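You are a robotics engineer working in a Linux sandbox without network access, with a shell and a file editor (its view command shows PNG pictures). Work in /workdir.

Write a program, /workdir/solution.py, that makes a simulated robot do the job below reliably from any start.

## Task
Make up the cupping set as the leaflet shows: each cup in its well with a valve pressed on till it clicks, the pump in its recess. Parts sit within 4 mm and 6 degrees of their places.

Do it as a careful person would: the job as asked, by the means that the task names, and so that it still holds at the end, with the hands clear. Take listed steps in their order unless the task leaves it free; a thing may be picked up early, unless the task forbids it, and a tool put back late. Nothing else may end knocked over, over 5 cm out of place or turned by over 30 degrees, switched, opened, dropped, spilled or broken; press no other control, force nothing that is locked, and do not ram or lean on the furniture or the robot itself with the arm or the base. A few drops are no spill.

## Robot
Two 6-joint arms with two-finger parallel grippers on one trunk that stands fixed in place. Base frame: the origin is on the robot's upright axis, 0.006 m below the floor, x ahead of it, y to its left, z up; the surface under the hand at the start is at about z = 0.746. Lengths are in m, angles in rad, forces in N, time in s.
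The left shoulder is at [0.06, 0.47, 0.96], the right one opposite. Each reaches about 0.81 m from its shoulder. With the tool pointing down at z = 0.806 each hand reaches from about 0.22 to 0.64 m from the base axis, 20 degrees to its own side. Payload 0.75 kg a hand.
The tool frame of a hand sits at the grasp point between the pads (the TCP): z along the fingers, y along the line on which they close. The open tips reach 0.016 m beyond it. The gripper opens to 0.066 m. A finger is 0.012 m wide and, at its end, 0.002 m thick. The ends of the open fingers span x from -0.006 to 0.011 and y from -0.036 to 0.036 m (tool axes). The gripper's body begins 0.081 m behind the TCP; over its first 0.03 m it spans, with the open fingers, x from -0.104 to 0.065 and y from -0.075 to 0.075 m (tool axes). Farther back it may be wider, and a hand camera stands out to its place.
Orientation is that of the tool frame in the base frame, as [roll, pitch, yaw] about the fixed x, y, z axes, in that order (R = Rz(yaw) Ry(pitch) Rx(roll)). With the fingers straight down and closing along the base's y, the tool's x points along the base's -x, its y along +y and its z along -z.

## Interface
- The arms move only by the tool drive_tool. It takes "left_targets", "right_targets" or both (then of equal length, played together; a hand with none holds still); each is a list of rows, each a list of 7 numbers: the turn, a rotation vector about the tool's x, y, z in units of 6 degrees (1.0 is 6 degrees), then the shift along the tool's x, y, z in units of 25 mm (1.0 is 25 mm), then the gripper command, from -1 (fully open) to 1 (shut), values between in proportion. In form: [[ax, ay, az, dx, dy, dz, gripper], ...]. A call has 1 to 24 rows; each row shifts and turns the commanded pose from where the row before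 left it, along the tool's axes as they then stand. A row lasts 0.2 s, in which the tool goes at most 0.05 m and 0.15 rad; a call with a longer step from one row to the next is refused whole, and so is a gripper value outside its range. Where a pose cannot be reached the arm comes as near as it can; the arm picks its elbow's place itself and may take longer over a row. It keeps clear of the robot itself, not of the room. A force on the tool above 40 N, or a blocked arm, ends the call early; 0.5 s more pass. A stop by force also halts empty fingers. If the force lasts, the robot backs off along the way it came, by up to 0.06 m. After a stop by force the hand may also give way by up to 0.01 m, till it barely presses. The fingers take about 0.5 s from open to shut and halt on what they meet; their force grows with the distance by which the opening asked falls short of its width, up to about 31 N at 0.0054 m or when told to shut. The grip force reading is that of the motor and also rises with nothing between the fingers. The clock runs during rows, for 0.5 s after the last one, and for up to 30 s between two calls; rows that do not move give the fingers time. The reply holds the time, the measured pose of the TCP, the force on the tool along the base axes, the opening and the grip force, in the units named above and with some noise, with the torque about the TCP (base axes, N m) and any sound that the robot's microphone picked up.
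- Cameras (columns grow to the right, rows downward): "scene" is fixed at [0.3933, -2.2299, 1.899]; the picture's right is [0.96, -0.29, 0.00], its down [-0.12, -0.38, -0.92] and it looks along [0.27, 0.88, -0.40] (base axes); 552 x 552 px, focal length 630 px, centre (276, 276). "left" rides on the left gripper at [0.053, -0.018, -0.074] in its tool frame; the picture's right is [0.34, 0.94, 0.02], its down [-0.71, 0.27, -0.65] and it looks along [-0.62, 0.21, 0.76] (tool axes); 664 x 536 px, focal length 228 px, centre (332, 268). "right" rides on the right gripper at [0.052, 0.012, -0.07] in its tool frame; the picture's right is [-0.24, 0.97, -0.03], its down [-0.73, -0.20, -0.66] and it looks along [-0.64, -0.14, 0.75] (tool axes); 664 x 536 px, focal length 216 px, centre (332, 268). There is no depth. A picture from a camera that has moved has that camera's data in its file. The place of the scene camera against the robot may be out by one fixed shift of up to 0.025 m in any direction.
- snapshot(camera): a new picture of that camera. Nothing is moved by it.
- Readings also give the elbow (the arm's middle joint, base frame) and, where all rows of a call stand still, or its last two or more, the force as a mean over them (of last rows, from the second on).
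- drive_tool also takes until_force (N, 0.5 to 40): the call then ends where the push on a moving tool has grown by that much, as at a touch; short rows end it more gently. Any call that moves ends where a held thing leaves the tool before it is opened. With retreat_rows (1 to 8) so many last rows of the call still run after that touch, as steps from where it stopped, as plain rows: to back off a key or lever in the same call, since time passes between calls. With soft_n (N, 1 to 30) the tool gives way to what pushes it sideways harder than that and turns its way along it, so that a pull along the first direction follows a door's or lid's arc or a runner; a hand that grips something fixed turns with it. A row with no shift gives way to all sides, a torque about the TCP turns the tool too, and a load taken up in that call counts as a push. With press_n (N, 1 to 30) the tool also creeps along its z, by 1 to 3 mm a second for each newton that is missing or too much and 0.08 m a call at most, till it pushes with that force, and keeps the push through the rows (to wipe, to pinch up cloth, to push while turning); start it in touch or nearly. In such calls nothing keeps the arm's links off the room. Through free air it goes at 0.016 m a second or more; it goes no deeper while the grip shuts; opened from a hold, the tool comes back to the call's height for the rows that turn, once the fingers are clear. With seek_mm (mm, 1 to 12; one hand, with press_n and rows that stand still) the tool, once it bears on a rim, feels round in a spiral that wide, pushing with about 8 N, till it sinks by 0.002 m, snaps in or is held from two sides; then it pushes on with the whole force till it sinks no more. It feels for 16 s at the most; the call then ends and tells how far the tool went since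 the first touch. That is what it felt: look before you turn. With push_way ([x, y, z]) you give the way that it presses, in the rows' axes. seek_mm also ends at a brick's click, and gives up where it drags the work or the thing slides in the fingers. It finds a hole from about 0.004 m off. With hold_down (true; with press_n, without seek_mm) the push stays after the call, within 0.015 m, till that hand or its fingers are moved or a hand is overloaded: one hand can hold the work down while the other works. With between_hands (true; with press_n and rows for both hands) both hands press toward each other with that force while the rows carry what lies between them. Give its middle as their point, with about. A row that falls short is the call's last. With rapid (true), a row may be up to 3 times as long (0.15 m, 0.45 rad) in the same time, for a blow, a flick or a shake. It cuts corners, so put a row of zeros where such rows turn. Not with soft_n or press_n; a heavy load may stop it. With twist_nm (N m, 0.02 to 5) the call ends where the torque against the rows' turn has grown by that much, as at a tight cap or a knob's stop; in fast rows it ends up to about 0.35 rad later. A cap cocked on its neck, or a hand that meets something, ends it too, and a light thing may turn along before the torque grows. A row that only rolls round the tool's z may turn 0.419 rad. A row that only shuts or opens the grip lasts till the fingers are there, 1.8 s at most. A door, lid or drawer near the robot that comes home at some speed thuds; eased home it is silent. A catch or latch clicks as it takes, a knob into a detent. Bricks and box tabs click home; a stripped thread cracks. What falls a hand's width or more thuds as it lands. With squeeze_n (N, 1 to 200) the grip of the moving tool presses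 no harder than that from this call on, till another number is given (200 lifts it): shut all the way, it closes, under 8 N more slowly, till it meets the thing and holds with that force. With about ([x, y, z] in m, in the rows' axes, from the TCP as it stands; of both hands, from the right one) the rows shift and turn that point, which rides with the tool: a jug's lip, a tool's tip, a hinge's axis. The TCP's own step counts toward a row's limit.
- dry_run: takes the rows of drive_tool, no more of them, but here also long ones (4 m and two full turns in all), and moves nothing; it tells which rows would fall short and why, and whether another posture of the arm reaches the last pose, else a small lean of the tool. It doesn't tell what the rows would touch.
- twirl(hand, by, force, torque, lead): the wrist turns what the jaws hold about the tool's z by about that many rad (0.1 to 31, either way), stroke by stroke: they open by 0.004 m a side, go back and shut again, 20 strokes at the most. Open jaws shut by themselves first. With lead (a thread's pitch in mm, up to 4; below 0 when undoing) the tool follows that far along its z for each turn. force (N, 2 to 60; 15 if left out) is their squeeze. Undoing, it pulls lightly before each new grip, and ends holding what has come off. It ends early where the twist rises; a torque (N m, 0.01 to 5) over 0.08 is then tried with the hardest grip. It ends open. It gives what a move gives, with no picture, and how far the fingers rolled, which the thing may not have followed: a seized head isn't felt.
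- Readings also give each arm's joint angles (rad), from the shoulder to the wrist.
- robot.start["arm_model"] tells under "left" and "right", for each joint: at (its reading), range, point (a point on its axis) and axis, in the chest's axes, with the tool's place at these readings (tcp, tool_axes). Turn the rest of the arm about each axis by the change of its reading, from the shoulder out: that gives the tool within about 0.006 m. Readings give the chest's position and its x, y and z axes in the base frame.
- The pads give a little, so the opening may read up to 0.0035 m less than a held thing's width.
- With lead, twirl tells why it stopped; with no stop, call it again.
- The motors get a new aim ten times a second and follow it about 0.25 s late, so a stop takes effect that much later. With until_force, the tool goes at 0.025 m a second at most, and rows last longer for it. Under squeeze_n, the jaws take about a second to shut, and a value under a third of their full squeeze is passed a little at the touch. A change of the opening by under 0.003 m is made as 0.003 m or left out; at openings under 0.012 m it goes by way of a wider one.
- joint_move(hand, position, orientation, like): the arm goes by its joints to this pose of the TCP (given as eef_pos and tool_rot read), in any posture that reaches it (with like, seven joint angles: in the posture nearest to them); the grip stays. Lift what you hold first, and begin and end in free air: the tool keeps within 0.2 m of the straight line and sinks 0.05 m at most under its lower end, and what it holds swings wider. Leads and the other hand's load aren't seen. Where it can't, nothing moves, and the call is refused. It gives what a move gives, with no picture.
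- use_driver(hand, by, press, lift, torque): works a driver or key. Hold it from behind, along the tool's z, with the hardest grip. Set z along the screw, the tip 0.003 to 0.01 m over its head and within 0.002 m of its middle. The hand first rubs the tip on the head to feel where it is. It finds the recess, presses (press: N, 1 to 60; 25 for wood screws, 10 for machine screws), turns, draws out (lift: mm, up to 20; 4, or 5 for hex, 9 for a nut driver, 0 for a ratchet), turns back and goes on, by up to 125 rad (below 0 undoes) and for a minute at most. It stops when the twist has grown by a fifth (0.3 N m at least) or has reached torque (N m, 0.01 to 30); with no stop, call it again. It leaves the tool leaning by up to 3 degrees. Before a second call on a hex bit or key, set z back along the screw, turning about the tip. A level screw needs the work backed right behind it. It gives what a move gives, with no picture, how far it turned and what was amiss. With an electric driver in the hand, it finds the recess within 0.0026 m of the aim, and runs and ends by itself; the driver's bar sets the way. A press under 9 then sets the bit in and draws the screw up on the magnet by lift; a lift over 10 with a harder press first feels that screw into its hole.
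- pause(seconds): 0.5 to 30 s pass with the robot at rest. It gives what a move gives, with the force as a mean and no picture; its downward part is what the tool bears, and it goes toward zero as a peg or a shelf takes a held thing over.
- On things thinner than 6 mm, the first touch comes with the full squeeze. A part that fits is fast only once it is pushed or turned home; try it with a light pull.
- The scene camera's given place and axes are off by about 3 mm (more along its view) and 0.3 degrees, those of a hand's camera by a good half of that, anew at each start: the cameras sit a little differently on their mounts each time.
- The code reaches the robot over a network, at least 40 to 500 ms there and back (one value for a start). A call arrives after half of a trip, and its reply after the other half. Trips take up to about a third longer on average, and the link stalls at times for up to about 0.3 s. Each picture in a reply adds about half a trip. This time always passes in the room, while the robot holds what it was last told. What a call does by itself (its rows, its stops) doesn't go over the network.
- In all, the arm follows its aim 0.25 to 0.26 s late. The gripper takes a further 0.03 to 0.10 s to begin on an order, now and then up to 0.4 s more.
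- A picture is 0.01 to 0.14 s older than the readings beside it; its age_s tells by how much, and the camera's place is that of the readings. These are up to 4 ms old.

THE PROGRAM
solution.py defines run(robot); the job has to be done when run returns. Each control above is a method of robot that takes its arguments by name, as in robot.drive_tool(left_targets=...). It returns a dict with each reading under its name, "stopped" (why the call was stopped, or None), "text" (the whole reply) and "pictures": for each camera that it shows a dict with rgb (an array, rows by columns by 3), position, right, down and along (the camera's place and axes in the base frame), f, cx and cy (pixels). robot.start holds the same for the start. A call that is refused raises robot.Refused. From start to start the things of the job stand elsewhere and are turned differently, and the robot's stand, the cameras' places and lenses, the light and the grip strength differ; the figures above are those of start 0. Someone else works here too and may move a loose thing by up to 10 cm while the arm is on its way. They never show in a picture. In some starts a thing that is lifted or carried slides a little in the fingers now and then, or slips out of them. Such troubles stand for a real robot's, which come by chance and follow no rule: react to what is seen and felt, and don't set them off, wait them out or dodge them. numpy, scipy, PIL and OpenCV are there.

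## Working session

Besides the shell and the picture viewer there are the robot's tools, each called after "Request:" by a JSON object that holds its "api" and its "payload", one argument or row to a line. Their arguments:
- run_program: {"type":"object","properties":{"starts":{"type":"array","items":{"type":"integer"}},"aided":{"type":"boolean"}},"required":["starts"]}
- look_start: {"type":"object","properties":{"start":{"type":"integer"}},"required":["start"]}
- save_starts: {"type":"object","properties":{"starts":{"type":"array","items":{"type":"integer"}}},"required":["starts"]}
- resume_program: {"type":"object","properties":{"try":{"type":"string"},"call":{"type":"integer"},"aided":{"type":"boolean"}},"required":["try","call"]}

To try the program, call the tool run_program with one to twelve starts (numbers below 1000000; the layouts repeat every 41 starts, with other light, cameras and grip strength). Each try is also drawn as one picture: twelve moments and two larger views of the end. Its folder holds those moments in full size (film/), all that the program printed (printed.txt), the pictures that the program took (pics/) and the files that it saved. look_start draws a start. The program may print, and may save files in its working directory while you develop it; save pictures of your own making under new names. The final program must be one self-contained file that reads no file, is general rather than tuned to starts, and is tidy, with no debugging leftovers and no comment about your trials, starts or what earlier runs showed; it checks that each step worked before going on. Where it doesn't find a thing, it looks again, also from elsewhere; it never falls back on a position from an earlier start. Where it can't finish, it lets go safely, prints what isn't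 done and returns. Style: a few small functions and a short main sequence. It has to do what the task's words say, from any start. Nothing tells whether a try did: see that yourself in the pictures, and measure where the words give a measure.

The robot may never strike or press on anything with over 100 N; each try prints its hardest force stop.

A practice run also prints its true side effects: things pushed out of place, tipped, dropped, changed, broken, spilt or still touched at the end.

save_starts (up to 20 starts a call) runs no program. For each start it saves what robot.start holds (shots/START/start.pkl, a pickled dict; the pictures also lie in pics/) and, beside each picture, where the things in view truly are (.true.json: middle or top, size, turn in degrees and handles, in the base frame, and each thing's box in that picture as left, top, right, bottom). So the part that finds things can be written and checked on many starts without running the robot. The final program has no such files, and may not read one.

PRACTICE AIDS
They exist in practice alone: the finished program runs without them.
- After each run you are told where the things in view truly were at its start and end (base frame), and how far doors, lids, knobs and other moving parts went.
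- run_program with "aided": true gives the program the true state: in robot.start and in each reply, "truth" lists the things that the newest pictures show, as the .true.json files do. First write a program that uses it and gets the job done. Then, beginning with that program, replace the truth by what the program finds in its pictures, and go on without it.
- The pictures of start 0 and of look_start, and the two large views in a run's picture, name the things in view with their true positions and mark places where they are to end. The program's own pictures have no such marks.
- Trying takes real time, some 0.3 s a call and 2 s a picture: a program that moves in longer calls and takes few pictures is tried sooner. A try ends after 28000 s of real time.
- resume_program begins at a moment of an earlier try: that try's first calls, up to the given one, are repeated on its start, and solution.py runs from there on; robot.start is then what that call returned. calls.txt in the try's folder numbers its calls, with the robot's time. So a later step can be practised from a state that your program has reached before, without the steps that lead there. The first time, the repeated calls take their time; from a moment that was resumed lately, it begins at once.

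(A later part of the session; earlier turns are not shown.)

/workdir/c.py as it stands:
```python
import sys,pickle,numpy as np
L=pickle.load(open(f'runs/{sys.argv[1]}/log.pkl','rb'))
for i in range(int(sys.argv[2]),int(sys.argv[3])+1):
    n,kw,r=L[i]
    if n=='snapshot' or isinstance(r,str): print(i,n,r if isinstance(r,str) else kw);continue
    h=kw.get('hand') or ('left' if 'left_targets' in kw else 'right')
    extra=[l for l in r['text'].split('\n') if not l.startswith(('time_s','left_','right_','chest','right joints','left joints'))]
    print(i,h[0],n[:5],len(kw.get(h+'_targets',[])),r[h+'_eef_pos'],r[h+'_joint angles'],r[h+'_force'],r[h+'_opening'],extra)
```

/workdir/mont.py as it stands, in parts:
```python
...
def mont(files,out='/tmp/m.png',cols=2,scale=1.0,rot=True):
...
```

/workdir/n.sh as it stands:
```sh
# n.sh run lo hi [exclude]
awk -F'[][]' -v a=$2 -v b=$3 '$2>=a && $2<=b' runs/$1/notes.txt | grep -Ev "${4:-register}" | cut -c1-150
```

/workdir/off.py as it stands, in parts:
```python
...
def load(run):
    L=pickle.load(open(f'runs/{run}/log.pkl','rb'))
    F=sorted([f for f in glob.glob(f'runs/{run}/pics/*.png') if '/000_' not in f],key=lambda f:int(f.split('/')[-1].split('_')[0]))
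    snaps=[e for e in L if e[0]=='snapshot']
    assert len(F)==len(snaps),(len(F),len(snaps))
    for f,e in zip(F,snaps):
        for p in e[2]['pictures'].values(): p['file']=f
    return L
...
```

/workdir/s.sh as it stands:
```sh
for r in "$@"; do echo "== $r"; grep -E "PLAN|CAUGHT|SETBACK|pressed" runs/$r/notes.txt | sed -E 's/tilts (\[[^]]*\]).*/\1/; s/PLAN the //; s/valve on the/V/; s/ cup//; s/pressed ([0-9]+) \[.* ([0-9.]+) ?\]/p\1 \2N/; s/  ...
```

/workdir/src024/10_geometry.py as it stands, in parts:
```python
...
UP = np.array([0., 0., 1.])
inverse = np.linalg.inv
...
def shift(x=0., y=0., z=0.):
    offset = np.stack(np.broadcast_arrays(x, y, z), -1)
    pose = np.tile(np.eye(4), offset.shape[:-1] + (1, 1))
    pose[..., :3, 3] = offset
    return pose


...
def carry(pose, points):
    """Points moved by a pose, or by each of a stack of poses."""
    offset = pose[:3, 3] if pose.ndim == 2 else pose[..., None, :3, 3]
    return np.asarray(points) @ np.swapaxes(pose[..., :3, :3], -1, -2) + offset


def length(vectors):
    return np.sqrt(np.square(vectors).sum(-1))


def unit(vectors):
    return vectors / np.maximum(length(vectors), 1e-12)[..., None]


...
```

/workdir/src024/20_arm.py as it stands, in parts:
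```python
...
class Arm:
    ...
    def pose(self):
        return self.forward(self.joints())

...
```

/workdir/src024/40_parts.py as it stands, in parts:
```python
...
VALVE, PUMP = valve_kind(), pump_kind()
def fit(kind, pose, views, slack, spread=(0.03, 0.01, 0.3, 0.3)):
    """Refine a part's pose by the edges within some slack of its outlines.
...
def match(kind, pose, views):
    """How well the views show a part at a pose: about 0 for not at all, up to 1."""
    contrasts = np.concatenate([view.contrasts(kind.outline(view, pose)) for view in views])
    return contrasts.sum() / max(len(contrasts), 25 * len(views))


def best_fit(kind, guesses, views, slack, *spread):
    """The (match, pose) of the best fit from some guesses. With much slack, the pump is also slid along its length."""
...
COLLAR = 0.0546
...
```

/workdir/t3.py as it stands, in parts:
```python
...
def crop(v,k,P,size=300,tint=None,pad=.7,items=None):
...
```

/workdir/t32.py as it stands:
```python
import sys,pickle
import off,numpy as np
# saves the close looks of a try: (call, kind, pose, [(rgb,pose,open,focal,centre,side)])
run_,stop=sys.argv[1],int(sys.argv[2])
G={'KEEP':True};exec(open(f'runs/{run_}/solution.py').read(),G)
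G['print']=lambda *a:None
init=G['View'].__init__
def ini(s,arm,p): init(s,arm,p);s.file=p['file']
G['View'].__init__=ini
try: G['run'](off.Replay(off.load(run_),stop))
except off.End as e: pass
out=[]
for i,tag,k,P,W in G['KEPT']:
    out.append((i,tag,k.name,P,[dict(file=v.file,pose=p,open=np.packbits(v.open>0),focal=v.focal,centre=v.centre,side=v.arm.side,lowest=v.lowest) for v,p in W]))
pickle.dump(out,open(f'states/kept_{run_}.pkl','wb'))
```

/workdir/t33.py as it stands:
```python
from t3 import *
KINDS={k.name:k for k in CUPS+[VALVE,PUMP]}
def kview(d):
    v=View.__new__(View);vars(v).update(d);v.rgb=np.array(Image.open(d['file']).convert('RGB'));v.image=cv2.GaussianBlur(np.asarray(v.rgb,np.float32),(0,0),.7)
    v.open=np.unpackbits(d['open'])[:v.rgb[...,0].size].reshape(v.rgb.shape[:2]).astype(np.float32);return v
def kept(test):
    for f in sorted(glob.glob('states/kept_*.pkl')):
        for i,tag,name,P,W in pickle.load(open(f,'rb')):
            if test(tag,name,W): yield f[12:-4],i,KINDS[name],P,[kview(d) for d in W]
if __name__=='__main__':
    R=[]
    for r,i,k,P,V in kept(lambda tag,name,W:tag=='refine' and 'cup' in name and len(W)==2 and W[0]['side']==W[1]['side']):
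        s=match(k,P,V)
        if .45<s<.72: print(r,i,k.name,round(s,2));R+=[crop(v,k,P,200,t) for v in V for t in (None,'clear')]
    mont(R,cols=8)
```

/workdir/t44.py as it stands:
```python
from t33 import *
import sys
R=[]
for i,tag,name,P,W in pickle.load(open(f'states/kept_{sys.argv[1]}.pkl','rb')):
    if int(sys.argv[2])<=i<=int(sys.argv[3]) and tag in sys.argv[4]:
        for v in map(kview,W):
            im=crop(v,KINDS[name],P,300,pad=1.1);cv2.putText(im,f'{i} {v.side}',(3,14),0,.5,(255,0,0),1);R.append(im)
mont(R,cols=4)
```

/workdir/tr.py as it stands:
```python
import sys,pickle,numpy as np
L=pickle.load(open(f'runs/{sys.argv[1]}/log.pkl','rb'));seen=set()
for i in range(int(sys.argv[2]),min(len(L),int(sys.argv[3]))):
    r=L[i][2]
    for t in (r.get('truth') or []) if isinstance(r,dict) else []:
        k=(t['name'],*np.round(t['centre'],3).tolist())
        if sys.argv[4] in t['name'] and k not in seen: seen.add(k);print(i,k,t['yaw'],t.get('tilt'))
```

```bash
cd /workdir; bash s.sh 024_start{87,146,62,109}; python3 tr.py 024_start62 0 700 holder; python3 tr.py 023_start18 0 700 holder;  python3 tr.py 024_start109 0 700 holder
```

```text
== 024_start87
[52] large 0.31 left [21, 21];[75] CAUGHT;[95] broad 0.0 left [21, 21];[127] medium 1.17 left [42, 42];[169] small 1.08 right [49, 49];[206] slim 0.51 left relay [-7, -7];[227] slim 0.01 right [14, 14];[262] V large 1.19 right relay [-1, -1];[284] V large 0.44 left [-20, 70];[304] CAUGHT;[320] p5 17.6N True;[333] V broad 1.05 right [-20, 70];[358] CAUGHT;[366] CAUGHT;[373] CAUGHT;[379] CAUGHT;[384] CAUGHT;[390] CAUGHT;[396] CAUGHT;[403] CAUGHT;[409] CAUGHT;[416] CAUGHT;[417] SETBACK the V broad does not go in;[437] V broad 1.99 right relay [-8, -8];[460] V broad 0.44 left [-20, 70];[489] p6 17.9N True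;[501] V medium 1.51 right [-22, 70];[530] p5 12.8N True;[543] V small 3.6 right relay [18, 18];[564] V small 0.28 right [-34, 56];[591] p5 13.2N True;[605] V slim 0.36 right [-20, 70];[632] p4 17.4N True;[644] pump 0.38 right [-2, -1];

== 024_start146
[82] SETBACK the slim is not where it was expected;[124] slim 2.62 left relay [-35, -35];[146] slim 0.32 left [14, 14];[181] small 0.29 left [-7, -7];[212] medium 0.24 left [-14, -14];[250] large 0.3 left [-21, -21];[286] broad 0.08 left [0, 0];[317] V slim 0.43 right [-20, 70];[349] p6 18.7N True;[362] V small 1.1 right [-20, 70];[392] p5 15.8N True;[405] V medium 1.31 right relay [1, 1];[426] V medium 0.56 right [-20, 70];[457] p5 17.6N True;[471] V large 3.27 right relay [-20, 0];[489] V large 0.75 right [-20, 70];[510] CAUGHT;[526] p8 20.8N True;[539] V broad 4.73 right relay [27, -18];[558] SETBACK the valve is not where it was expected;[578] V broad 1.28 left [-20, 70];[613] p7 22.3N True;[626] pump 1.19 right [-12, -6];[649] CAUGHT;[662] SETBACK the pump is not in place;[674] pump 0.24 left [6, 1];

== 024_start62
[66] slim 0.21 left [-14, -14];[102] small 0.32 left [-21, -21];[134] medium 0.08 left [0, 0];[172] large 0.61 left [-35, -35];[204] broad 0.11 left [0, 0];[236] V slim 1.58 left relay [22, 22];[255] V slim 0.43 left [-34, 56];[286] p6 15.8N True;[300] V small 1.89 left relay [43, 43];[320] V small 0.2 left [-34, 56];[352] p5 13.3N True;[366] V medium 3.57 left relay [-18, -18];[386] V medium 0.59 left [-34, 56];[418] p5 11.5N True;[432] pump 1.13 left relay [24, 24];[454] V large 4.24 left relay [-21, -18];[477] V large 0.93 left [-34, 56];[498] CAUGHT;[508] CAUGHT;[521] p5 17.6N True;[533] V broad 3.86 right relay [43, 43];[556] V broad 1.38 left [-20, 70];[578] CAUGHT;[584] CAUGHT;[595] p3 16.4N True;[609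] pump 0.28 left [1, 1];

== 024_start109
[101] medium 2.68 left relay [-33, -29];[120] medium 2.01 left [54, -35];[161] large 0.04 left [7, 7];[208] SETBACK the small is not where it was expected;[225] small 0.71 left [-37, 35];[250] CAUGHT;[259] CAUGHT;[289] slim 0.54 left relay [-35, -35];[310] slim 0.04 right [21, 21];[344] broad 0.01 left [14, 14];[375] V medium 0.08 right [14, 14];[404] p5 15.4N True;[418] V large 0.88 right [-20, 70];[448] p5 13.3N True;[464] V small 1.08 right [-29, 63];[495] p4 11.2N True;[508] V slim 0.43 right [-20, 70];[541] p6 21.5N True;[554] V broad 0.82 right relay [6, 6];[579] V broad 0.25 left [-34, 56];[612] p4 14.5N True;[625] pump 0.37 right [-2, -1];

0 ('cupping holder', 0.429, 0.39, 0.746) -55.0 0
630 ('cupping holder', 0.43, 0.389, 0.746) -55.0 0
632 ('cupping holder', 0.427, 0.388, 0.746) -55.0 0
633 ('cupping holder', 0.427, 0.387, 0.746) -55.0 0
0 ('cupping holder', 0.448, 0.02, 0.742) -86.0 0
114 ('cupping holder', 0.449, 0.019, 0.742) -86.0 0
506 ('cupping holder', 0.451, 0.02, 0.742) -86.0 0
0 ('cupping holder', 0.432, -0.003, 0.758) -82.0 0
258 ('cupping holder', 0.431, -0.003, 0.758) -82.0 0
260 ('cupping holder', 0.433, -0.004, 0.758) -82.0 0
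647 ('cupping holder', 0.433, -0.005, 0.758) -82.0 0
```

```bash
cd /workdir && bash n.sh 024_start87 333 420 "register|route|CAUGHT|sinks" | cut -c1-130; python3 c.py 024_start62 626 635 | cut -c1-150;  python3 c.py 023_start18 502 508 | cut -c1-150; python3 t32.py 024_start87 420; python3 t44.py 024_start87 340 385 held
```

```text
[333] refine valve 0.94 0.95 [-1. 1.6 -2.1] [0.98, 0.2, 0.05] | true [-9, -4, 1] T90
[333] PLAN the valve on the broad cup 1.05 right final 0.017 tilts [-20, 70] [ 289.4 -520.9 754.7] [481.9 35.4 818.5]
[335] refine valve 0.94 0.94 [ 0.5 0.1 -1.1] [0.98, 0.21, 0.05] | true [-9, -4, 1] T90
[339] at pick [ 0.2 -0.2 -0.9] [-2.9 1. 1.3]
[340] shut 0.0159 0.017 33.4
[351] cup [(0.46), (0.69)] [ 0.9 1.3 -0.1] | true [2, -7, 2] T0
[351] held [(0.6), (0.71)] 0.66 0.72 [-0.5 -0. 0.3] [-4.9 -2.6 -0.2] | true [0, -5, 1] T1
[355] cup [(0.38), (0.71)] [ 1.1 1.1 -0.1] | true [3, -7, 2] T0
[355] held [(0.67), (0.78)] 0.73 0.71 [-0.4 -0.2 0. ] [ 0.7 -1. -0. ] | true [0, -5, 1] T1
[357] above [-0. -0.4 9.5] [0.95, 0.86, 1.5, 0.55, -0.49, -0.42]
[358] lowered False [0.2 1.5 8.7] [-1.4 -2.8 2.8]
[361] cup [(0.34), (0.72)] [0.6 0.4 0.4] | true [2, -7, 2] T0
[361] held [(0.68), (0.82)] 0.75 0.78 [-0.1 -0.5 0.1] [-3.5 -2.3 -0.2] | true [-1, -5, 1] T1
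[365] above [ 3.2 -3.5 9.6] [0.95, 0.86, 1.5, 0.57, -0.49, -0.41]
[366] lowered False [ 3.2 -1.2 9.4] [-2.4 -3.9 4.9]
[369] cup [(0.44), (0.75)] [1. 0.5 0.5] | true [3, -8, 2] T0
[369] held [(0.71), (0.85)] 0.78 0.79 [ 0.2 0.2 -0.4] [-4.4 -3.2 -0.2] | true [-1, -5, 2] T1
[371] above [-0.7 0.7 11.1] [0.96, 0.86, 1.5, 0.59, -0.5, -0.44]
[373] lowered False [2.5 2.2 8.1] [-3.5 -4.3 5.6]
[376] cup [(0.41), (0.72)] [ 1.2 0.9 -0. ] | true [3, -7, 2] T0
[376] held [(0.59), (0.83)] 0.72 0.73 [-0.3 0.5 0.8] [ 5.4 1.6 -0.2] | true [-1, -5, 2] T1
[378] above [-0.2 0.2 10.7] [0.96, 0.87, 1.49, 0.63, -0.5, -0.47]
[379] lowered False [1. 0.6 9. ] [-2.9 -3.5 4.2]
[382] cup [(0.39), (0.75)] [1. 1.2 0. ] | true [2, -7, 2] T0
[382] held [(0.58), (0.83)] 0.71 0.74 [-0.1 0.1 0.4] [ 2.2 3.2 -0.1] | true [-1, -4, 2] T1
[383] above [-0.8 0.3 11.8] [0.96, 0.86, 1.5, 0.63, -0.51, -0.46]
[384] lowered False [1.1 0.4 9.3] [-2.4 -3.6 6.2]
[387] cup [(0.43), (0.68)] [1.3 0.5 1.2] | true [3, -8, 3] T0
[387] held [(0.61), (0.81)] 0.72 0.73 [ 0.2 -0.2 -0.2] [-2.2 -0.6 -0.1] | true [0, -4, 2] T1
[388] above [ 0.3 -0.2 13.1] [0.96, 0.86, 1.5, 0.63, -0.5, -0.46]
[390] lowered False [2. 1. 7.8] [-3.1 -2.5 6.1]
[393] cup [(0.38), (0.59)] [1.1 0.7 0.9] | true [3, -8, 3] T0
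[393] held [(0.56), (0.8)] 0.68 0.68 [ 0.2 0. -0.8] [ 2.3 4. -0.1] | true [0, -5, 2] T1
[394] above [-0.6 -0.3 10.7] [0.96, 0.86, 1.49, 0.66, -0.5, -0.48]
[396] lowered False [1.7 2.2 7.4] [-2.7 -2.5 3.9]
[399] cup [(0.45), (0.61)] [1.8 0.4 1.5] | true [2, -9, 3] T0
[399] held [(0.61), (0.8)] 0.71 0.68 [-0.3 -0.2 0.6] [-2.3 -1.5 -0.1] | true [0, -5, 2] T1
[401] above [-0.2 -0.8 12.2] [0.96, 0.85, 1.5, 0.66, -0.51, -0.48]
[403] lowered False [2.2 2. 7.5] [-3.8 -3.8 5. ]
[406] cup [(0.46), (0.58)] [1.8 0.3 1.3] | true [2, -9, 3] T0
[406] held [(0.58), (0.82)] 0.69 0.66 [ 0.4 -0.6 -0.9] [1.8 1.3 0. ] | true [0, -6, 1] T1
[407] above [-0.6 -0.1 10.8] [0.96, 0.86, 1.49, 0.66, -0.51, -0.48]
[409] lowered False [3.8 0.8 8.6] [-3.3 -4.6 7.9]
[412] cup [(0.39), (0.6)] [1.8 1.1 1.1] | true [2, -8, 3] T0
[412] held [(0.59), (0.82)] 0.7 0.75 [-0.1 0.3 0.3] [-0.5 0.2 -0. ] | true [0, -6, 1] T2
[414] above [ 0. 0.5 12.7] [0.96, 0.86, 1.48, 0.65, -0.5, -0.48]
[416] lowered False [2.4 0.9 7.4] [-2.2 -3.8 5.5]
[417] SETBACK the valve on the broad cup does not go in
626 snapshot {'camera': 'left'}
627 snapshot {'camera': 'right'}
628 l drive 5 [0.3996, 0.3592, 0.7824] [0.305, 0.377, 0.0, 2.094, 0.031, 0.646, -0.623] [0.4, 1.3, 1.2] 0.029 []
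629 l drive 5 [0.3977, 0.3582, 0.7817] [0.309, 0.377, 0.0, 2.098, 0.031, 0.646, -0.625] [0.9, -0.1, 0.7] 0.029 []
630 l drive 7 [0.4008, 0.3567, 0.7744] [0.311, 0.403, 0.0, 2.087, 0.031, 0.625, -0.625] [-3.4, 3.4, 2.1] 0.029 []
631 l drive 5 [0.4001, 0.3566, 0.7731] [0.312, 0.403, 0.0, 2.096, 0.03, 0.613, -0.621] [0.0, 0.5, 15.1] 0.029 []
632 l drive 3 [0.4013, 0.3577, 0.7731] [0.309, 0.403, 0.0, 2.096, 0.026, 0.609, -0.621] [4.5, 1.6, 4.8] 0.0391 []
633 l drive 8 [0.4021, 0.3535, 0.8253] [0.316, 0.269, 0.0, 2.072, 0.033, 0.757, -0.621] [-0.3, -0.2, -3.1] 0.04 []
634 l drive 3 [0.4021, 0.3533, 0.8254] [0.316, 0.267, 0.0, 2.072, 0.035, 0.757, -0.623] [-0.1, 0.7, -2.8] 0.066 []
635 snapshot {'camera': 'left'}
502 r drive 5 [0.4064, 0.0027, 0.7735] [0.927, 1.058, 0.0, 0.792, 0.038, 1.258, 2.374] [1.0, 0.7, 0.9] 0.029 []
503 r drive 5 [0.4082, 0.0048, 0.7763] [0.927, 1.059, 0.0, 0.778, 0.037, 1.26, 2.375] [-0.9, -1.7, -2.2] 0.029 []
504 r drive 7 [0.4071, 0.0034, 0.7689] [0.927, 1.065, 0.0, 0.796, 0.035, 1.241, 2.375] [-0.6, -0.4, 1.4] 0.029 []
505 r drive 5 [0.4071, 0.0041, 0.7687] [0.927, 1.068, 0.0, 0.787, 0.038, 1.246, 2.374] [-7.2, -8.2, 3.0] 0.029 []
506 r drive 3 [0.4051, 0.0051, 0.7685] [0.93, 1.068, 0.0, 0.787, 0.04, 1.246, 2.377] [-6.9, -5.4, 5.2] 0.0387 []
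507 r drive 8 [0.4067, 0.0029, 0.8164] [0.925, 0.995, 0.0, 0.768, 0.04, 1.339, 2.381] [0.7, 1.7, -1.7] 0.04 []
508 r drive 3 [0.4066, 0.0029, 0.8166] [0.925, 0.995, 0.0, 0.768, 0.04, 1.339, 2.384] [1.4, 2.6, -1.4] 0.0661 []
```

View /tmp/m.png

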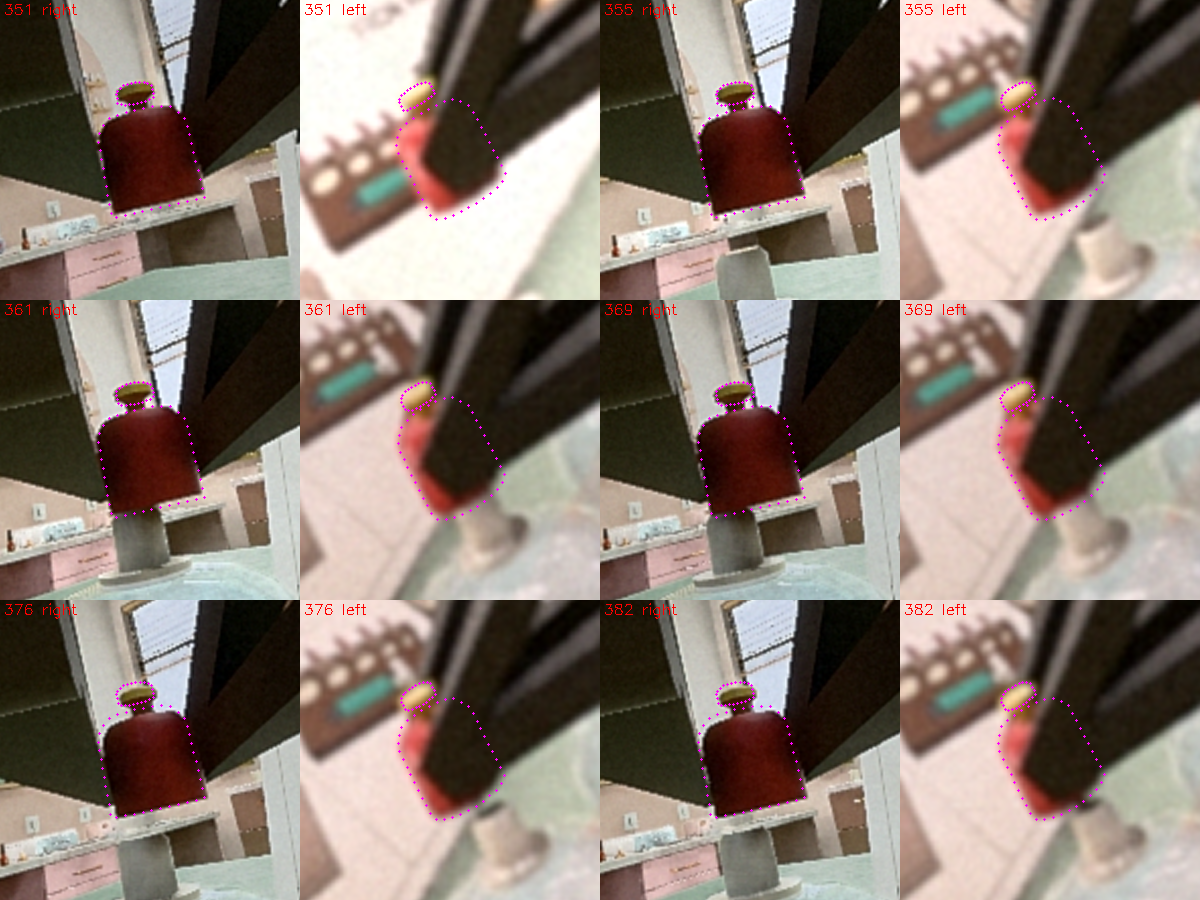

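```bash
cd /workdir && bash n.sh 024_start87 345 385 "route|CAUGHT|sinks|held|above|lowered" | cut -c1-130; bash n.sh 024_start87 0 52 "route|found"; cat > t46.py <<'E'
from t33 import *
import sys
R=[]
for i,tag,name,P,W in pickle.load(open(f'states/kept_{sys.argv[1]}.pkl','rb')):
    if i in map(int,sys.argv[2:]) and tag=='cup':
        for v in map(kview,W):
            im=crop(v,KINDS[name],P,420,pad=.7);cv2.putText(im,f'{i} {v.side}',(3,14),0,.5,(255,0,0),1);R+=[im,cv2.resize(v.rgb,(420,420))]
mont(R,cols=4)
E
python3 t46.py 024_start87 355 382
```

```text
[351] register right 0.08 [ 0.7 -1.8 -0.4]
[351] register right 0.06 [ 0.6 -1.4 -0.3]
[351] register left 0.76 [ 0.4 -0.6 -0.1]
[351] cup [(0.46), (0.69)] [ 0.9 1.3 -0.1] | true [2, -7, 2] T0
[355] register right 0.21 [ 1. -2. -0.2]
[355] register right 0.21 [ 1. -2. -0.2]
[355] register left 0.76 [ 0.3 -0.6 -0.1]
[355] cup [(0.38), (0.71)] [ 1.1 1.1 -0.1] | true [3, -7, 2] T0
[361] register right 0.23 [ 1.7 -1.9 -0.9]
[361] register right 0.25 [ 1.7 -1.9 -0.8]
[361] register left 0.76 [ 0.4 -0.6 -0.1]
[361] cup [(0.34), (0.72)] [0.6 0.4 0.4] | true [2, -7, 2] T0
[369] register right 0.26 [ 1.4 -1.9 -0.8]
[369] register right 0.26 [ 1.4 -1.9 -0.7]
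[369] register left 0.72 [ 0.3 -0.5 -0.1]
[369] cup [(0.44), (0.75)] [1. 0.5 0.5] | true [3, -8, 2] T0
[376] register right 0.21 [ 0.7 -2.1 -0.4]
[376] register right 0.21 [ 0.7 -2.1 -0.5]
[376] register left 0.75 [ 0.2 -0.5 -0.1]
[376] cup [(0.41), (0.72)] [ 1.2 0.9 -0. ] | true [3, -7, 2] T0
[382] register right 0.25 [ 0.3 -2.4 -0.5]
[382] register right 0.25 [ 0.3 -2.4 -0.4]
[382] register left 0.74 [ 0.3 -0.6 -0.1]
[382] cup [(0.39), (0.75)] [1. 1.2 0. ] | true [2, -7, 2] T0
[29] holder 12 12 [425.9 -63.5 759.8] [([-20.3, -0.5, -1.1, 16.7, -38.8, -29.2]), ([ -5.1, 3.1, -3. , -28.4, 38. , 43.6])]
[52] refine large cup 0.92 0.92 [-0.3 0.8 0. ] [0.0, -0.01, 1.0] | true [5, -5, 0] T0
[52] CONFIRM the large cup [292.1 0.3]
[52] PLAN the large cup 0.31 left final 0.05 tilts [21, 21] [434.6 261.8 782.9] [475.3 -28.2 783.3]
```

View /tmp/m.png

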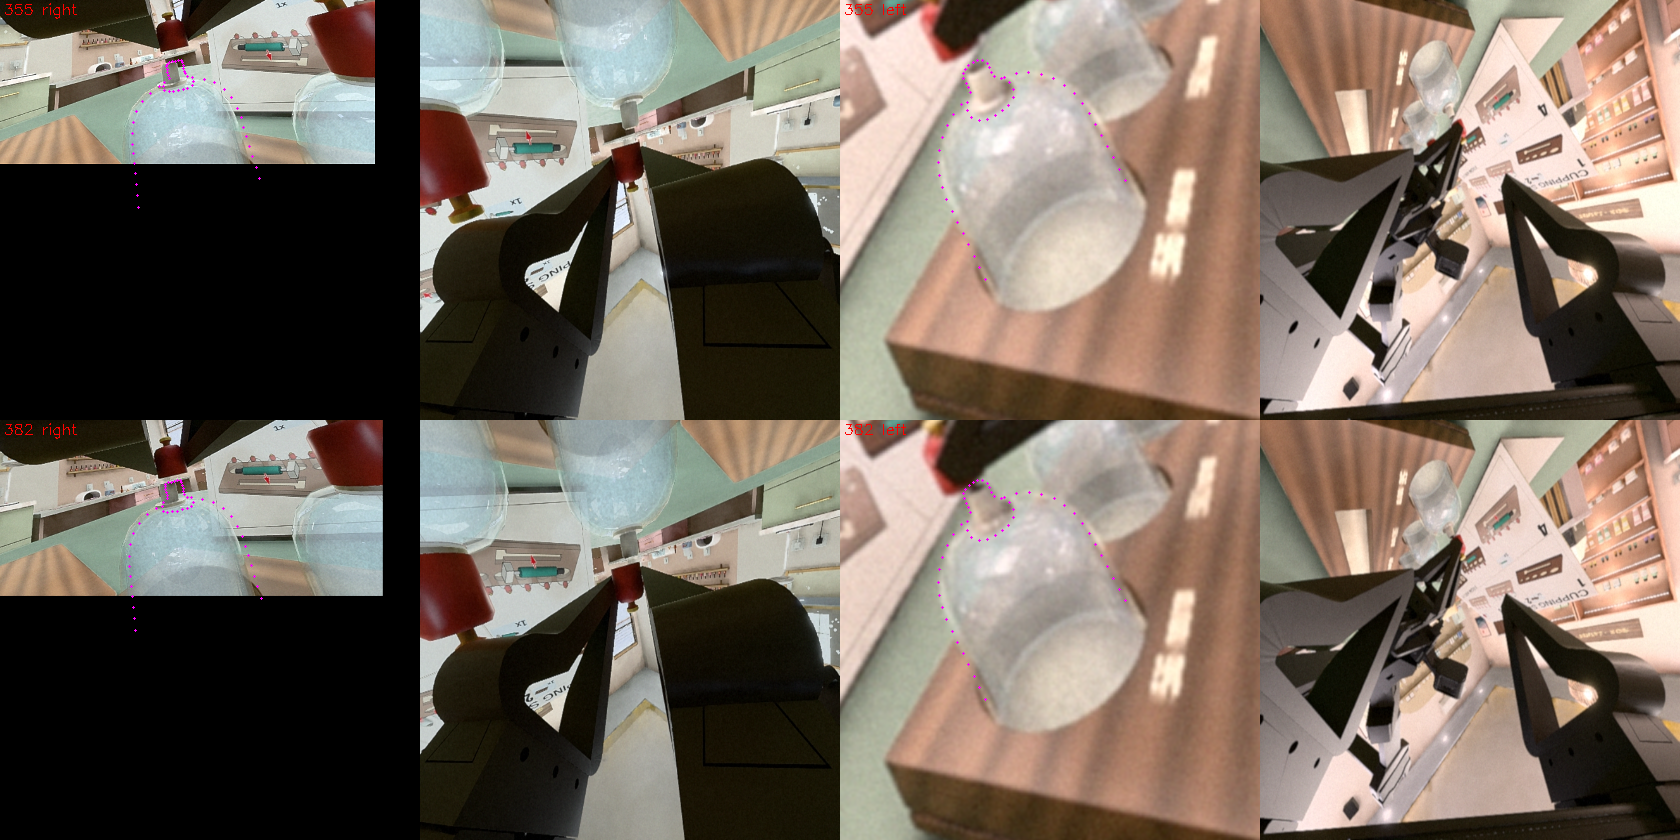

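```bash
cd /workdir && cat > t47.py <<'E'
from t33 import *
import sys,re
def held(P,V):
    k=VALVE;u=best_fit(k,[P],V,.004,(.003,.003,1e-4,1e-4));return u
R={}
for f in sorted(glob.glob('states/kept_02[34]*.pkl'))[int(sys.argv[1])::2]:
    r=f[12:-4];L=pickle.load(open(f'runs/{r}/log.pkl','rb'));K=pickle.load(open(f,'rb'));N=open(f'runs/{r}/notes.txt').read()
    for (i,tag,name,C,W),(j,tag2,_,P,_) in zip(K,K[1:]):
        if tag!='cup' or tag2!='held': continue
        k=KINDS[name];T=[t for e in L[i-1:i+1] for t in e[2].get('truth') or []]
        tc=[t for t in T if name.split()[0] in t['name']];tv=[t for t in T if t['name']=='red valve' and length(t['centre']-P[:3,3])<.025]
        if not tc or not tv: continue
        true=np.array(tv[0]['centre'])-tc[0]['centre'];V=list(map(kview,W));poses=[v.pose for v in V]
        reg=[max(map(float,re.findall(rf'\[{i}\] register {v.side} ([0-9.]+)',N)))>.45 for v in V]
        def out(n,C,Q): R.setdefault(n,[]).append((r,i,reg[0],*(carry(Q[1],.0114*UP)-carry(C,.059*UP)-true+.027*UP)*1000,Q[0],*[match(k,C,[v]) for v in V]))
        out('A',C,held(P,V))
        for n,lateral,which in (('C',0,(0,1)),('D',1,(0,1)),('E',1,(0,)),('F',0,(0,))):
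            for v,p in zip(V,poses): v.pose=p
            C1=C if n in 'CD' else fit(k,C,[v for v,g in zip(V,reg) if g],.002,(.004,.002,.02,1e-4))
            for w in which:
                v=V[w];seen=fit(k,C1,[v],.004,(.004,.004,1e-4,1e-4));d=(C1-seen)[:3,3];ray=unit(carry(C1,COLLAR*UP)-v.pose[:3,3]);v.pose=shift(*d-lateral*(d@ray)*ray)@v.pose
            out(n,C1,held(V[0].pose@inverse(poses[0])@P,V))
pickle.dump(R,open(f'/tmp/r{sys.argv[1]}.pkl','wb'))
E
python3 t47.py 0 & python3 t47.py 1; wait; cat > t48.py <<'E'
import pickle,numpy as np
np.set_printoptions(precision=2,suppress=True,linewidth=200)
A,B=[pickle.load(open(f'/tmp/r{i}.pkl','rb')) for i in(0,1)]
for n in A:
    rows=A[n]+B[n];a=np.array([r[2:] for r in rows],float);is87=np.array([r[0].endswith('87') and r[1]>340 for r in rows]);e=np.hypot(a[:,1],a[:,2])
    for name,s in(('reg',a[:,0]>0),('unreg',(a[:,0]==0)&~is87),('87',is87)): print(n,name,s.sum(),'lateral',np.percentile(e[s],[50,80,95,100]),'mean',a[s,1:4].mean(0),'zsd',a[s,3].std().round(2),'match',a[s,4:].mean(0))
E
python3 t48.py
```

```text
A reg 142 lateral [0.73 1.17 1.49 2.05] mean [ 0.02 -0.03 -0.75] zsd 0.93 match [0.88 0.66 0.74]
A unreg 1 lateral [0.33 0.33 0.33 0.33] mean [ 0.3   0.14 -0.79] zsd 0.0 match [0.92 0.78 0.69]
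A 87 11 lateral [4.07 4.5  4.77 4.88] mean [-2.83  2.72 -0.97] zsd 0.61 match [0.71 0.41 0.67]
C reg 142 lateral [0.84 1.27 1.75 5.49] mean [ 0.06 -0.08 -1.01] zsd 1.26 match [0.86 0.67 0.75]
C unreg 1 lateral [0.48 0.48 0.48 0.48] mean [ 0.41  0.25 -0.82] zsd 0.0 match [0.92 0.77 0.7 ]
C 87 11 lateral [1.46 1.66 3.38 5.07] mean [-1.45  0.11 -1.67] zsd 0.4 match [0.71 0.64 0.68]
D reg 142 lateral [0.78 1.16 1.63 2.04] mean [ 0.01 -0.06 -0.92] zsd 1.17 match [0.87 0.66 0.75]
D unreg 1 lateral [0.48 0.48 0.48 0.48] mean [ 0.42  0.23 -0.84] zsd 0.0 match [0.93 0.78 0.7 ]
D 87 11 lateral [1.37 1.62 3.51 5.11] mean [-1.48  0.1  -1.78] zsd 0.51 match [0.71 0.64 0.68]
E reg 142 lateral [0.77 1.21 1.67 2.02] mean [-0.02 -0.08 -0.95] zsd 1.22 match [0.87 0.66 0.74]
E unreg 1 lateral [0.43 0.43 0.43 0.43] mean [ 0.39  0.18 -0.81] zsd 0.0 match [0.93 0.79 0.7 ]
E 87 11 lateral [1.59 2.92 5.09 5.73] mean [-1.71  0.8  -1.52] zsd 0.43 match [0.74 0.57 0.7 ]
F reg 142 lateral [0.8  1.21 1.72 5.4 ] mean [ 0.03 -0.09 -1.01] zsd 1.26 match [0.86 0.67 0.74]
F unreg 1 lateral [0.42 0.42 0.42 0.42] mean [ 0.37  0.2  -0.79] zsd 0.0 match [0.92 0.79 0.7 ]
F 87 11 lateral [1.59 2.98 4.91 5.75] mean [-1.67  0.76 -1.53] zsd 0.45 match [0.74 0.57 0.7 ]
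```

```bash
cd /workdir && ls && wc -l src/*.py && cat src/70_find.py
```

```text
a1.py
a10.py
a11.py
a2.py
a3.py
a4.py
a5.py
a6.py
a7.py
a8.py
a9.py
build.py
c.py
cal.pkl
close0.pkl
dev.py
e_.py
ed.py
lay.py
mem.py
mock.sh
mont.py
n.sh
off.py
pics
resume.py
rp.py
runs
s.sh
shots
solution.py
src
src018
src019
src020
src023
src024
start0
state.py
states
t1.py
t10.py
t11.py
t12.py
t13.py
t14.py
t15.py
t16.py
t17.py
t18.py
t19.py
t2.py
t20.py
t21.py
t22.py
t23.py
t24.py
t25.py
t26.py
t27.py
t28.py
t29.py
t3.py
t30.py
t31.py
t32.py
t33.py
t34.py
t35.py
t36.py
t37.py
t38.py
t39.py
t4.py
t40.py
t41.py
t42.py
t43.py
t44.py
t45.py
t46.py
t47.py
t48.py
t5.py
t6.py
t7.py
t8.py
t9.py
tr.py
v.py
x1.py
x2.py
xlib.py
zoom.py
  115 src/10_geometry.py
  247 src/20_arm.py
  272 src/30_vision.py
  221 src/40_parts.py
  164 src/50_bench.py
   99 src/60_plan.py
  154 src/70_find.py
  305 src/80_job.py
 1577 total
# ---------------------------------------------------------------- finding things

def spot_holder(bench):
    """Sweep the table from on high until a camera shows the holder; gives that arm."""
    for swing, arm in itertools.product((0.8, 0.25, 1.2, -0.3, 0.55, 0), bench.arms):
        arm.move(PARKED + [swing * arm.sign[0], 0.15, -0.2, 0, -0.35, 0])
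        view = arm.look()
        seen_from = sight_holder(view)
        if seen_from is not None:
            bench.holder, _ = calibrate(bench.arms, [(view, seen_from)])
            return arm
        arm.move(PARKED)
    raise Setback('the holder is not in sight')


def find_holder(bench):
    """Locate the holder and calibrate both arms on it."""
    finder = spot_holder(bench)
    for distance in (0.3, 0.26, 0.34):
        sightings = []
        for arm in (finder, bench.other(finder)):
            bench.park(bench.other(arm))
            for wish in ((0, 1, 0), (-1, 1.1, 1.4), (0, 1.5, 0), (1, 1.1, -1.4), (0.5, 0.7, 0), (-0.75, 0.7, 0)):
                view = bench.view(arm, bench.holder[:3, 3], distance, *wish)
                seen_from = sight_holder(view, bench.holder)
                if seen_from is not None:
                    sightings.append((view, seen_from))
                    bench.holder, agree = calibrate(bench.arms, sightings)
        views = {arm: [view for view, _ in sightings if view.arm is arm] for arm in bench.arms}
        dbg('holder', len(sightings), agree.sum(), bench.holder[:3, 3] * 1000, [arm.error * 1000 for arm in bench.arms])
        if min(map(len, views.values())) >= 3 and (~agree).sum() <= 1:
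            for view, seen_from in sightings:
                view.pose = bench.holder @ seen_from
            for arm in bench.arms:
                bench.learn_green(views[arm])
            return
    raise Setback('the looks at the holder do not agree')


def follow_holder(bench, arm):
    """Find the holder again with a free hand, in case it has been moved."""
    for wish in ((0, 1.1), (-0.7, 0.9), (0.7, 0.9)):
        view = bench.view(arm, bench.holder[:3, 3], 0.32, *wish)
        seen_from = sight_holder(view, bench.holder)
        if seen_from is not None:
            x, y, *_, yaw = difference(bench.holder, view.pose @ inverse(seen_from))
            bench.holder = bench.holder @ shift(x, y) @ turn('z', yaw)
            dbg('holder moved', x, y, yaw)
            bench.settle()
            return


def recognise(bench, parts, views, demand):
    """Give each of some parts of one family the pose in which the views show it as well as demanded, or None."""
    kinds, options = list(dict.fromkeys(part.kind for part in parts)), []
    for part in parts:
        part.pose = None
    spots = likely_spots(kinds[len(kinds) // 2], views, bench.table() + BOARD)
    for spot in spots[bench.part_gaps(spots) > 0][:len(parts) + 3]:
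        on_holder = (abs(carry(inverse(bench.holder), spot)) < HOLDER)[:2].all()
        options += identify(kinds, np.r_[spot[:2], bench.table() + (0.018 if on_holder else 0.006)], views)
    options += [(*best_fit(VALVE, [bench.holder @ seat.pose], views, 0.004), VALVE) for seat in VALVE_SEATS
                if VALVE in kinds and bench.part_in(seat.under) and not bench.part_in(seat)]
    for score, pose, kind in sorted(options, key=first, reverse=True):
        waiting = [part for part in parts if part.kind is kind and part.pose is None]
        if score > demand and waiting and bench.part_gaps(carry(pose, [kind.middle * UP])) > 0.003:
            waiting[0].pose = pose
            dbg('found', kind.name, round(score, 2), pose[:3, 3] * 1000, pose[:3, 2].round(2).tolist())


def seek(bench, parts, near):
    """Look for some parts, first near a point and then wherever they have been looked for least."""
    families = [[part for part in parts if part.kind in kinds] for kinds in (CUPS, [PUMP], [VALVE])]
    places = carry(bench.holder, grid(np.arange(-0.55, 0.6, 0.1), np.arange(-0.2, 0.4, 0.09), [0]))
    targets = np.array([near] + [place for place in places if bench.reach(place) < 0.78])
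    remoteness, views = length(targets - near), []
    for spread, demand in np.linspace((0.1, 0.68), (0.25, 0.55), 10):
        target = targets[remoteness.argmin()]
        remoteness += 3 * spread * np.exp(-(length(targets - target) / spread) ** 2)
        arm = bench.nearest(target)
        bench.park(bench.other(arm))
        views += [bench.view(arm, target, 0.27, around, 1.15, -around) for around in chance.normal((-1, 1), 0.3)]
        for family in families:
            if any(part.pose is None for part in family):
                recognise(bench, family, views, demand)
        if all(part.pose is not None for part in parts):
            return


def refine(part, views, slack, guesses=(), fresh=None):
    """Update a part's pose from close views; it is lost if they, or a fresh one among them, do not show it."""
    kind, part.last_seen = part.kind, part.middle()
    score, pose = best_fit(kind, [part.pose, *guesses], views, slack)
    dbg('refine', kind.name, round(score, 2), round(match(kind, pose, views[-1:]), 2), (pose - part.pose)[:3, 3] * 1000, pose[:3, 2].round(2).tolist())
    keep('refine', kind, pose, views)
    part.pose = pose if score > 0.5 and (not fresh or match(kind, pose, [fresh]) > 0.35) else None
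    if part.pose is None:
        raise Setback(f'the {kind.name} is not where it was expected')
    heading, tilt = np.arctan2(pose[1, 2], pose[0, 2]), np.arccos(pose[2, 2])
    for at_rest in (0, np.pi / 2) if kind is VALVE else (0,):
        if abs(tilt - at_rest) < (0.17 if kind is VALVE else 0.11):
            guess = shift(*part.middle()) @ turn('z', heading) @ turn('y', at_rest) @ shift(z=-kind.middle)
            part.pose = fit(kind, guess, views, 0.002, (0.01, 0.01, 1e-4, 1e-4))


def check_size(bench, cup, views):
    """If close views show a cup to be another one of the set, the two change places."""
    def likeness(part):
        return best_fit(part.kind, [cup.pose], views, 0.005)[0] + 0.03 * (part is cup)

    other = max((part for part in bench.parts if part.kind in CUPS and not part.seat), key=likeness)
    if other is not cup:
        cup.pose, other.pose = other.pose, cup.pose
        raise Setback(f'what seemed the {cup.kind.name} is the {other.kind.name}')


def offset(kind, pose, goal):
    """How far either end of a part is from a goal at most: sideways, and up or down."""
    ends = np.outer([0, kind.height], UP)
    off = carry(pose, ends) - carry(goal, ends)
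    return np.array([length(off[:, :2]).max(), abs(off[:, 2]).max()])


def register(bench, views):
    """Line views up with the holder where it shows well enough; tells whether it did in any."""
    lined_up = False
    for view in views:
        rough, view.lowest = view.pose, bench.holder[2, 3]
        for reaches in ((6, 4, 3, 2), (18, 12, 8, 5, 3, 2)):
            share = align(view, bench.holder, reaches, (0.001, 0.002))
            dbg('register', view.arm.side, round(share, 2), (view.pose @ inverse(rough) @ bench.holder - bench.holder)[:3, 3] * 1000)
            if share > 0.45:
                lined_up = True
                break
            view.pose = rough
    return lined_up


def sits_in(bench, part, seat):
    """Whether a part, as last seen, is home in a seat."""
    dbg('CONFIRM', seat.name, offset(part.kind, part.pose, bench.holder @ seat.pose) * 1000)
    return (offset(part.kind, part.pose, bench.holder @ seat.pose) < [0.007, 0.0045]).all()


def confirm(bench, seat, views):
    """Check that the views show a seat's part in it. If not, it counts as loose, or a valve's cup does."""
    part, suspect = bench.part_in(seat), bench.part_in(seat.under or seat)
    part.pose, suspect.seat = bench.holder @ seat.pose, None
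    refine(part, views, 0.003)
    if not sits_in(bench, part, seat):
        raise Setback(f'{seat.name} is not in place')
    suspect.seat = seat.under or seat
```

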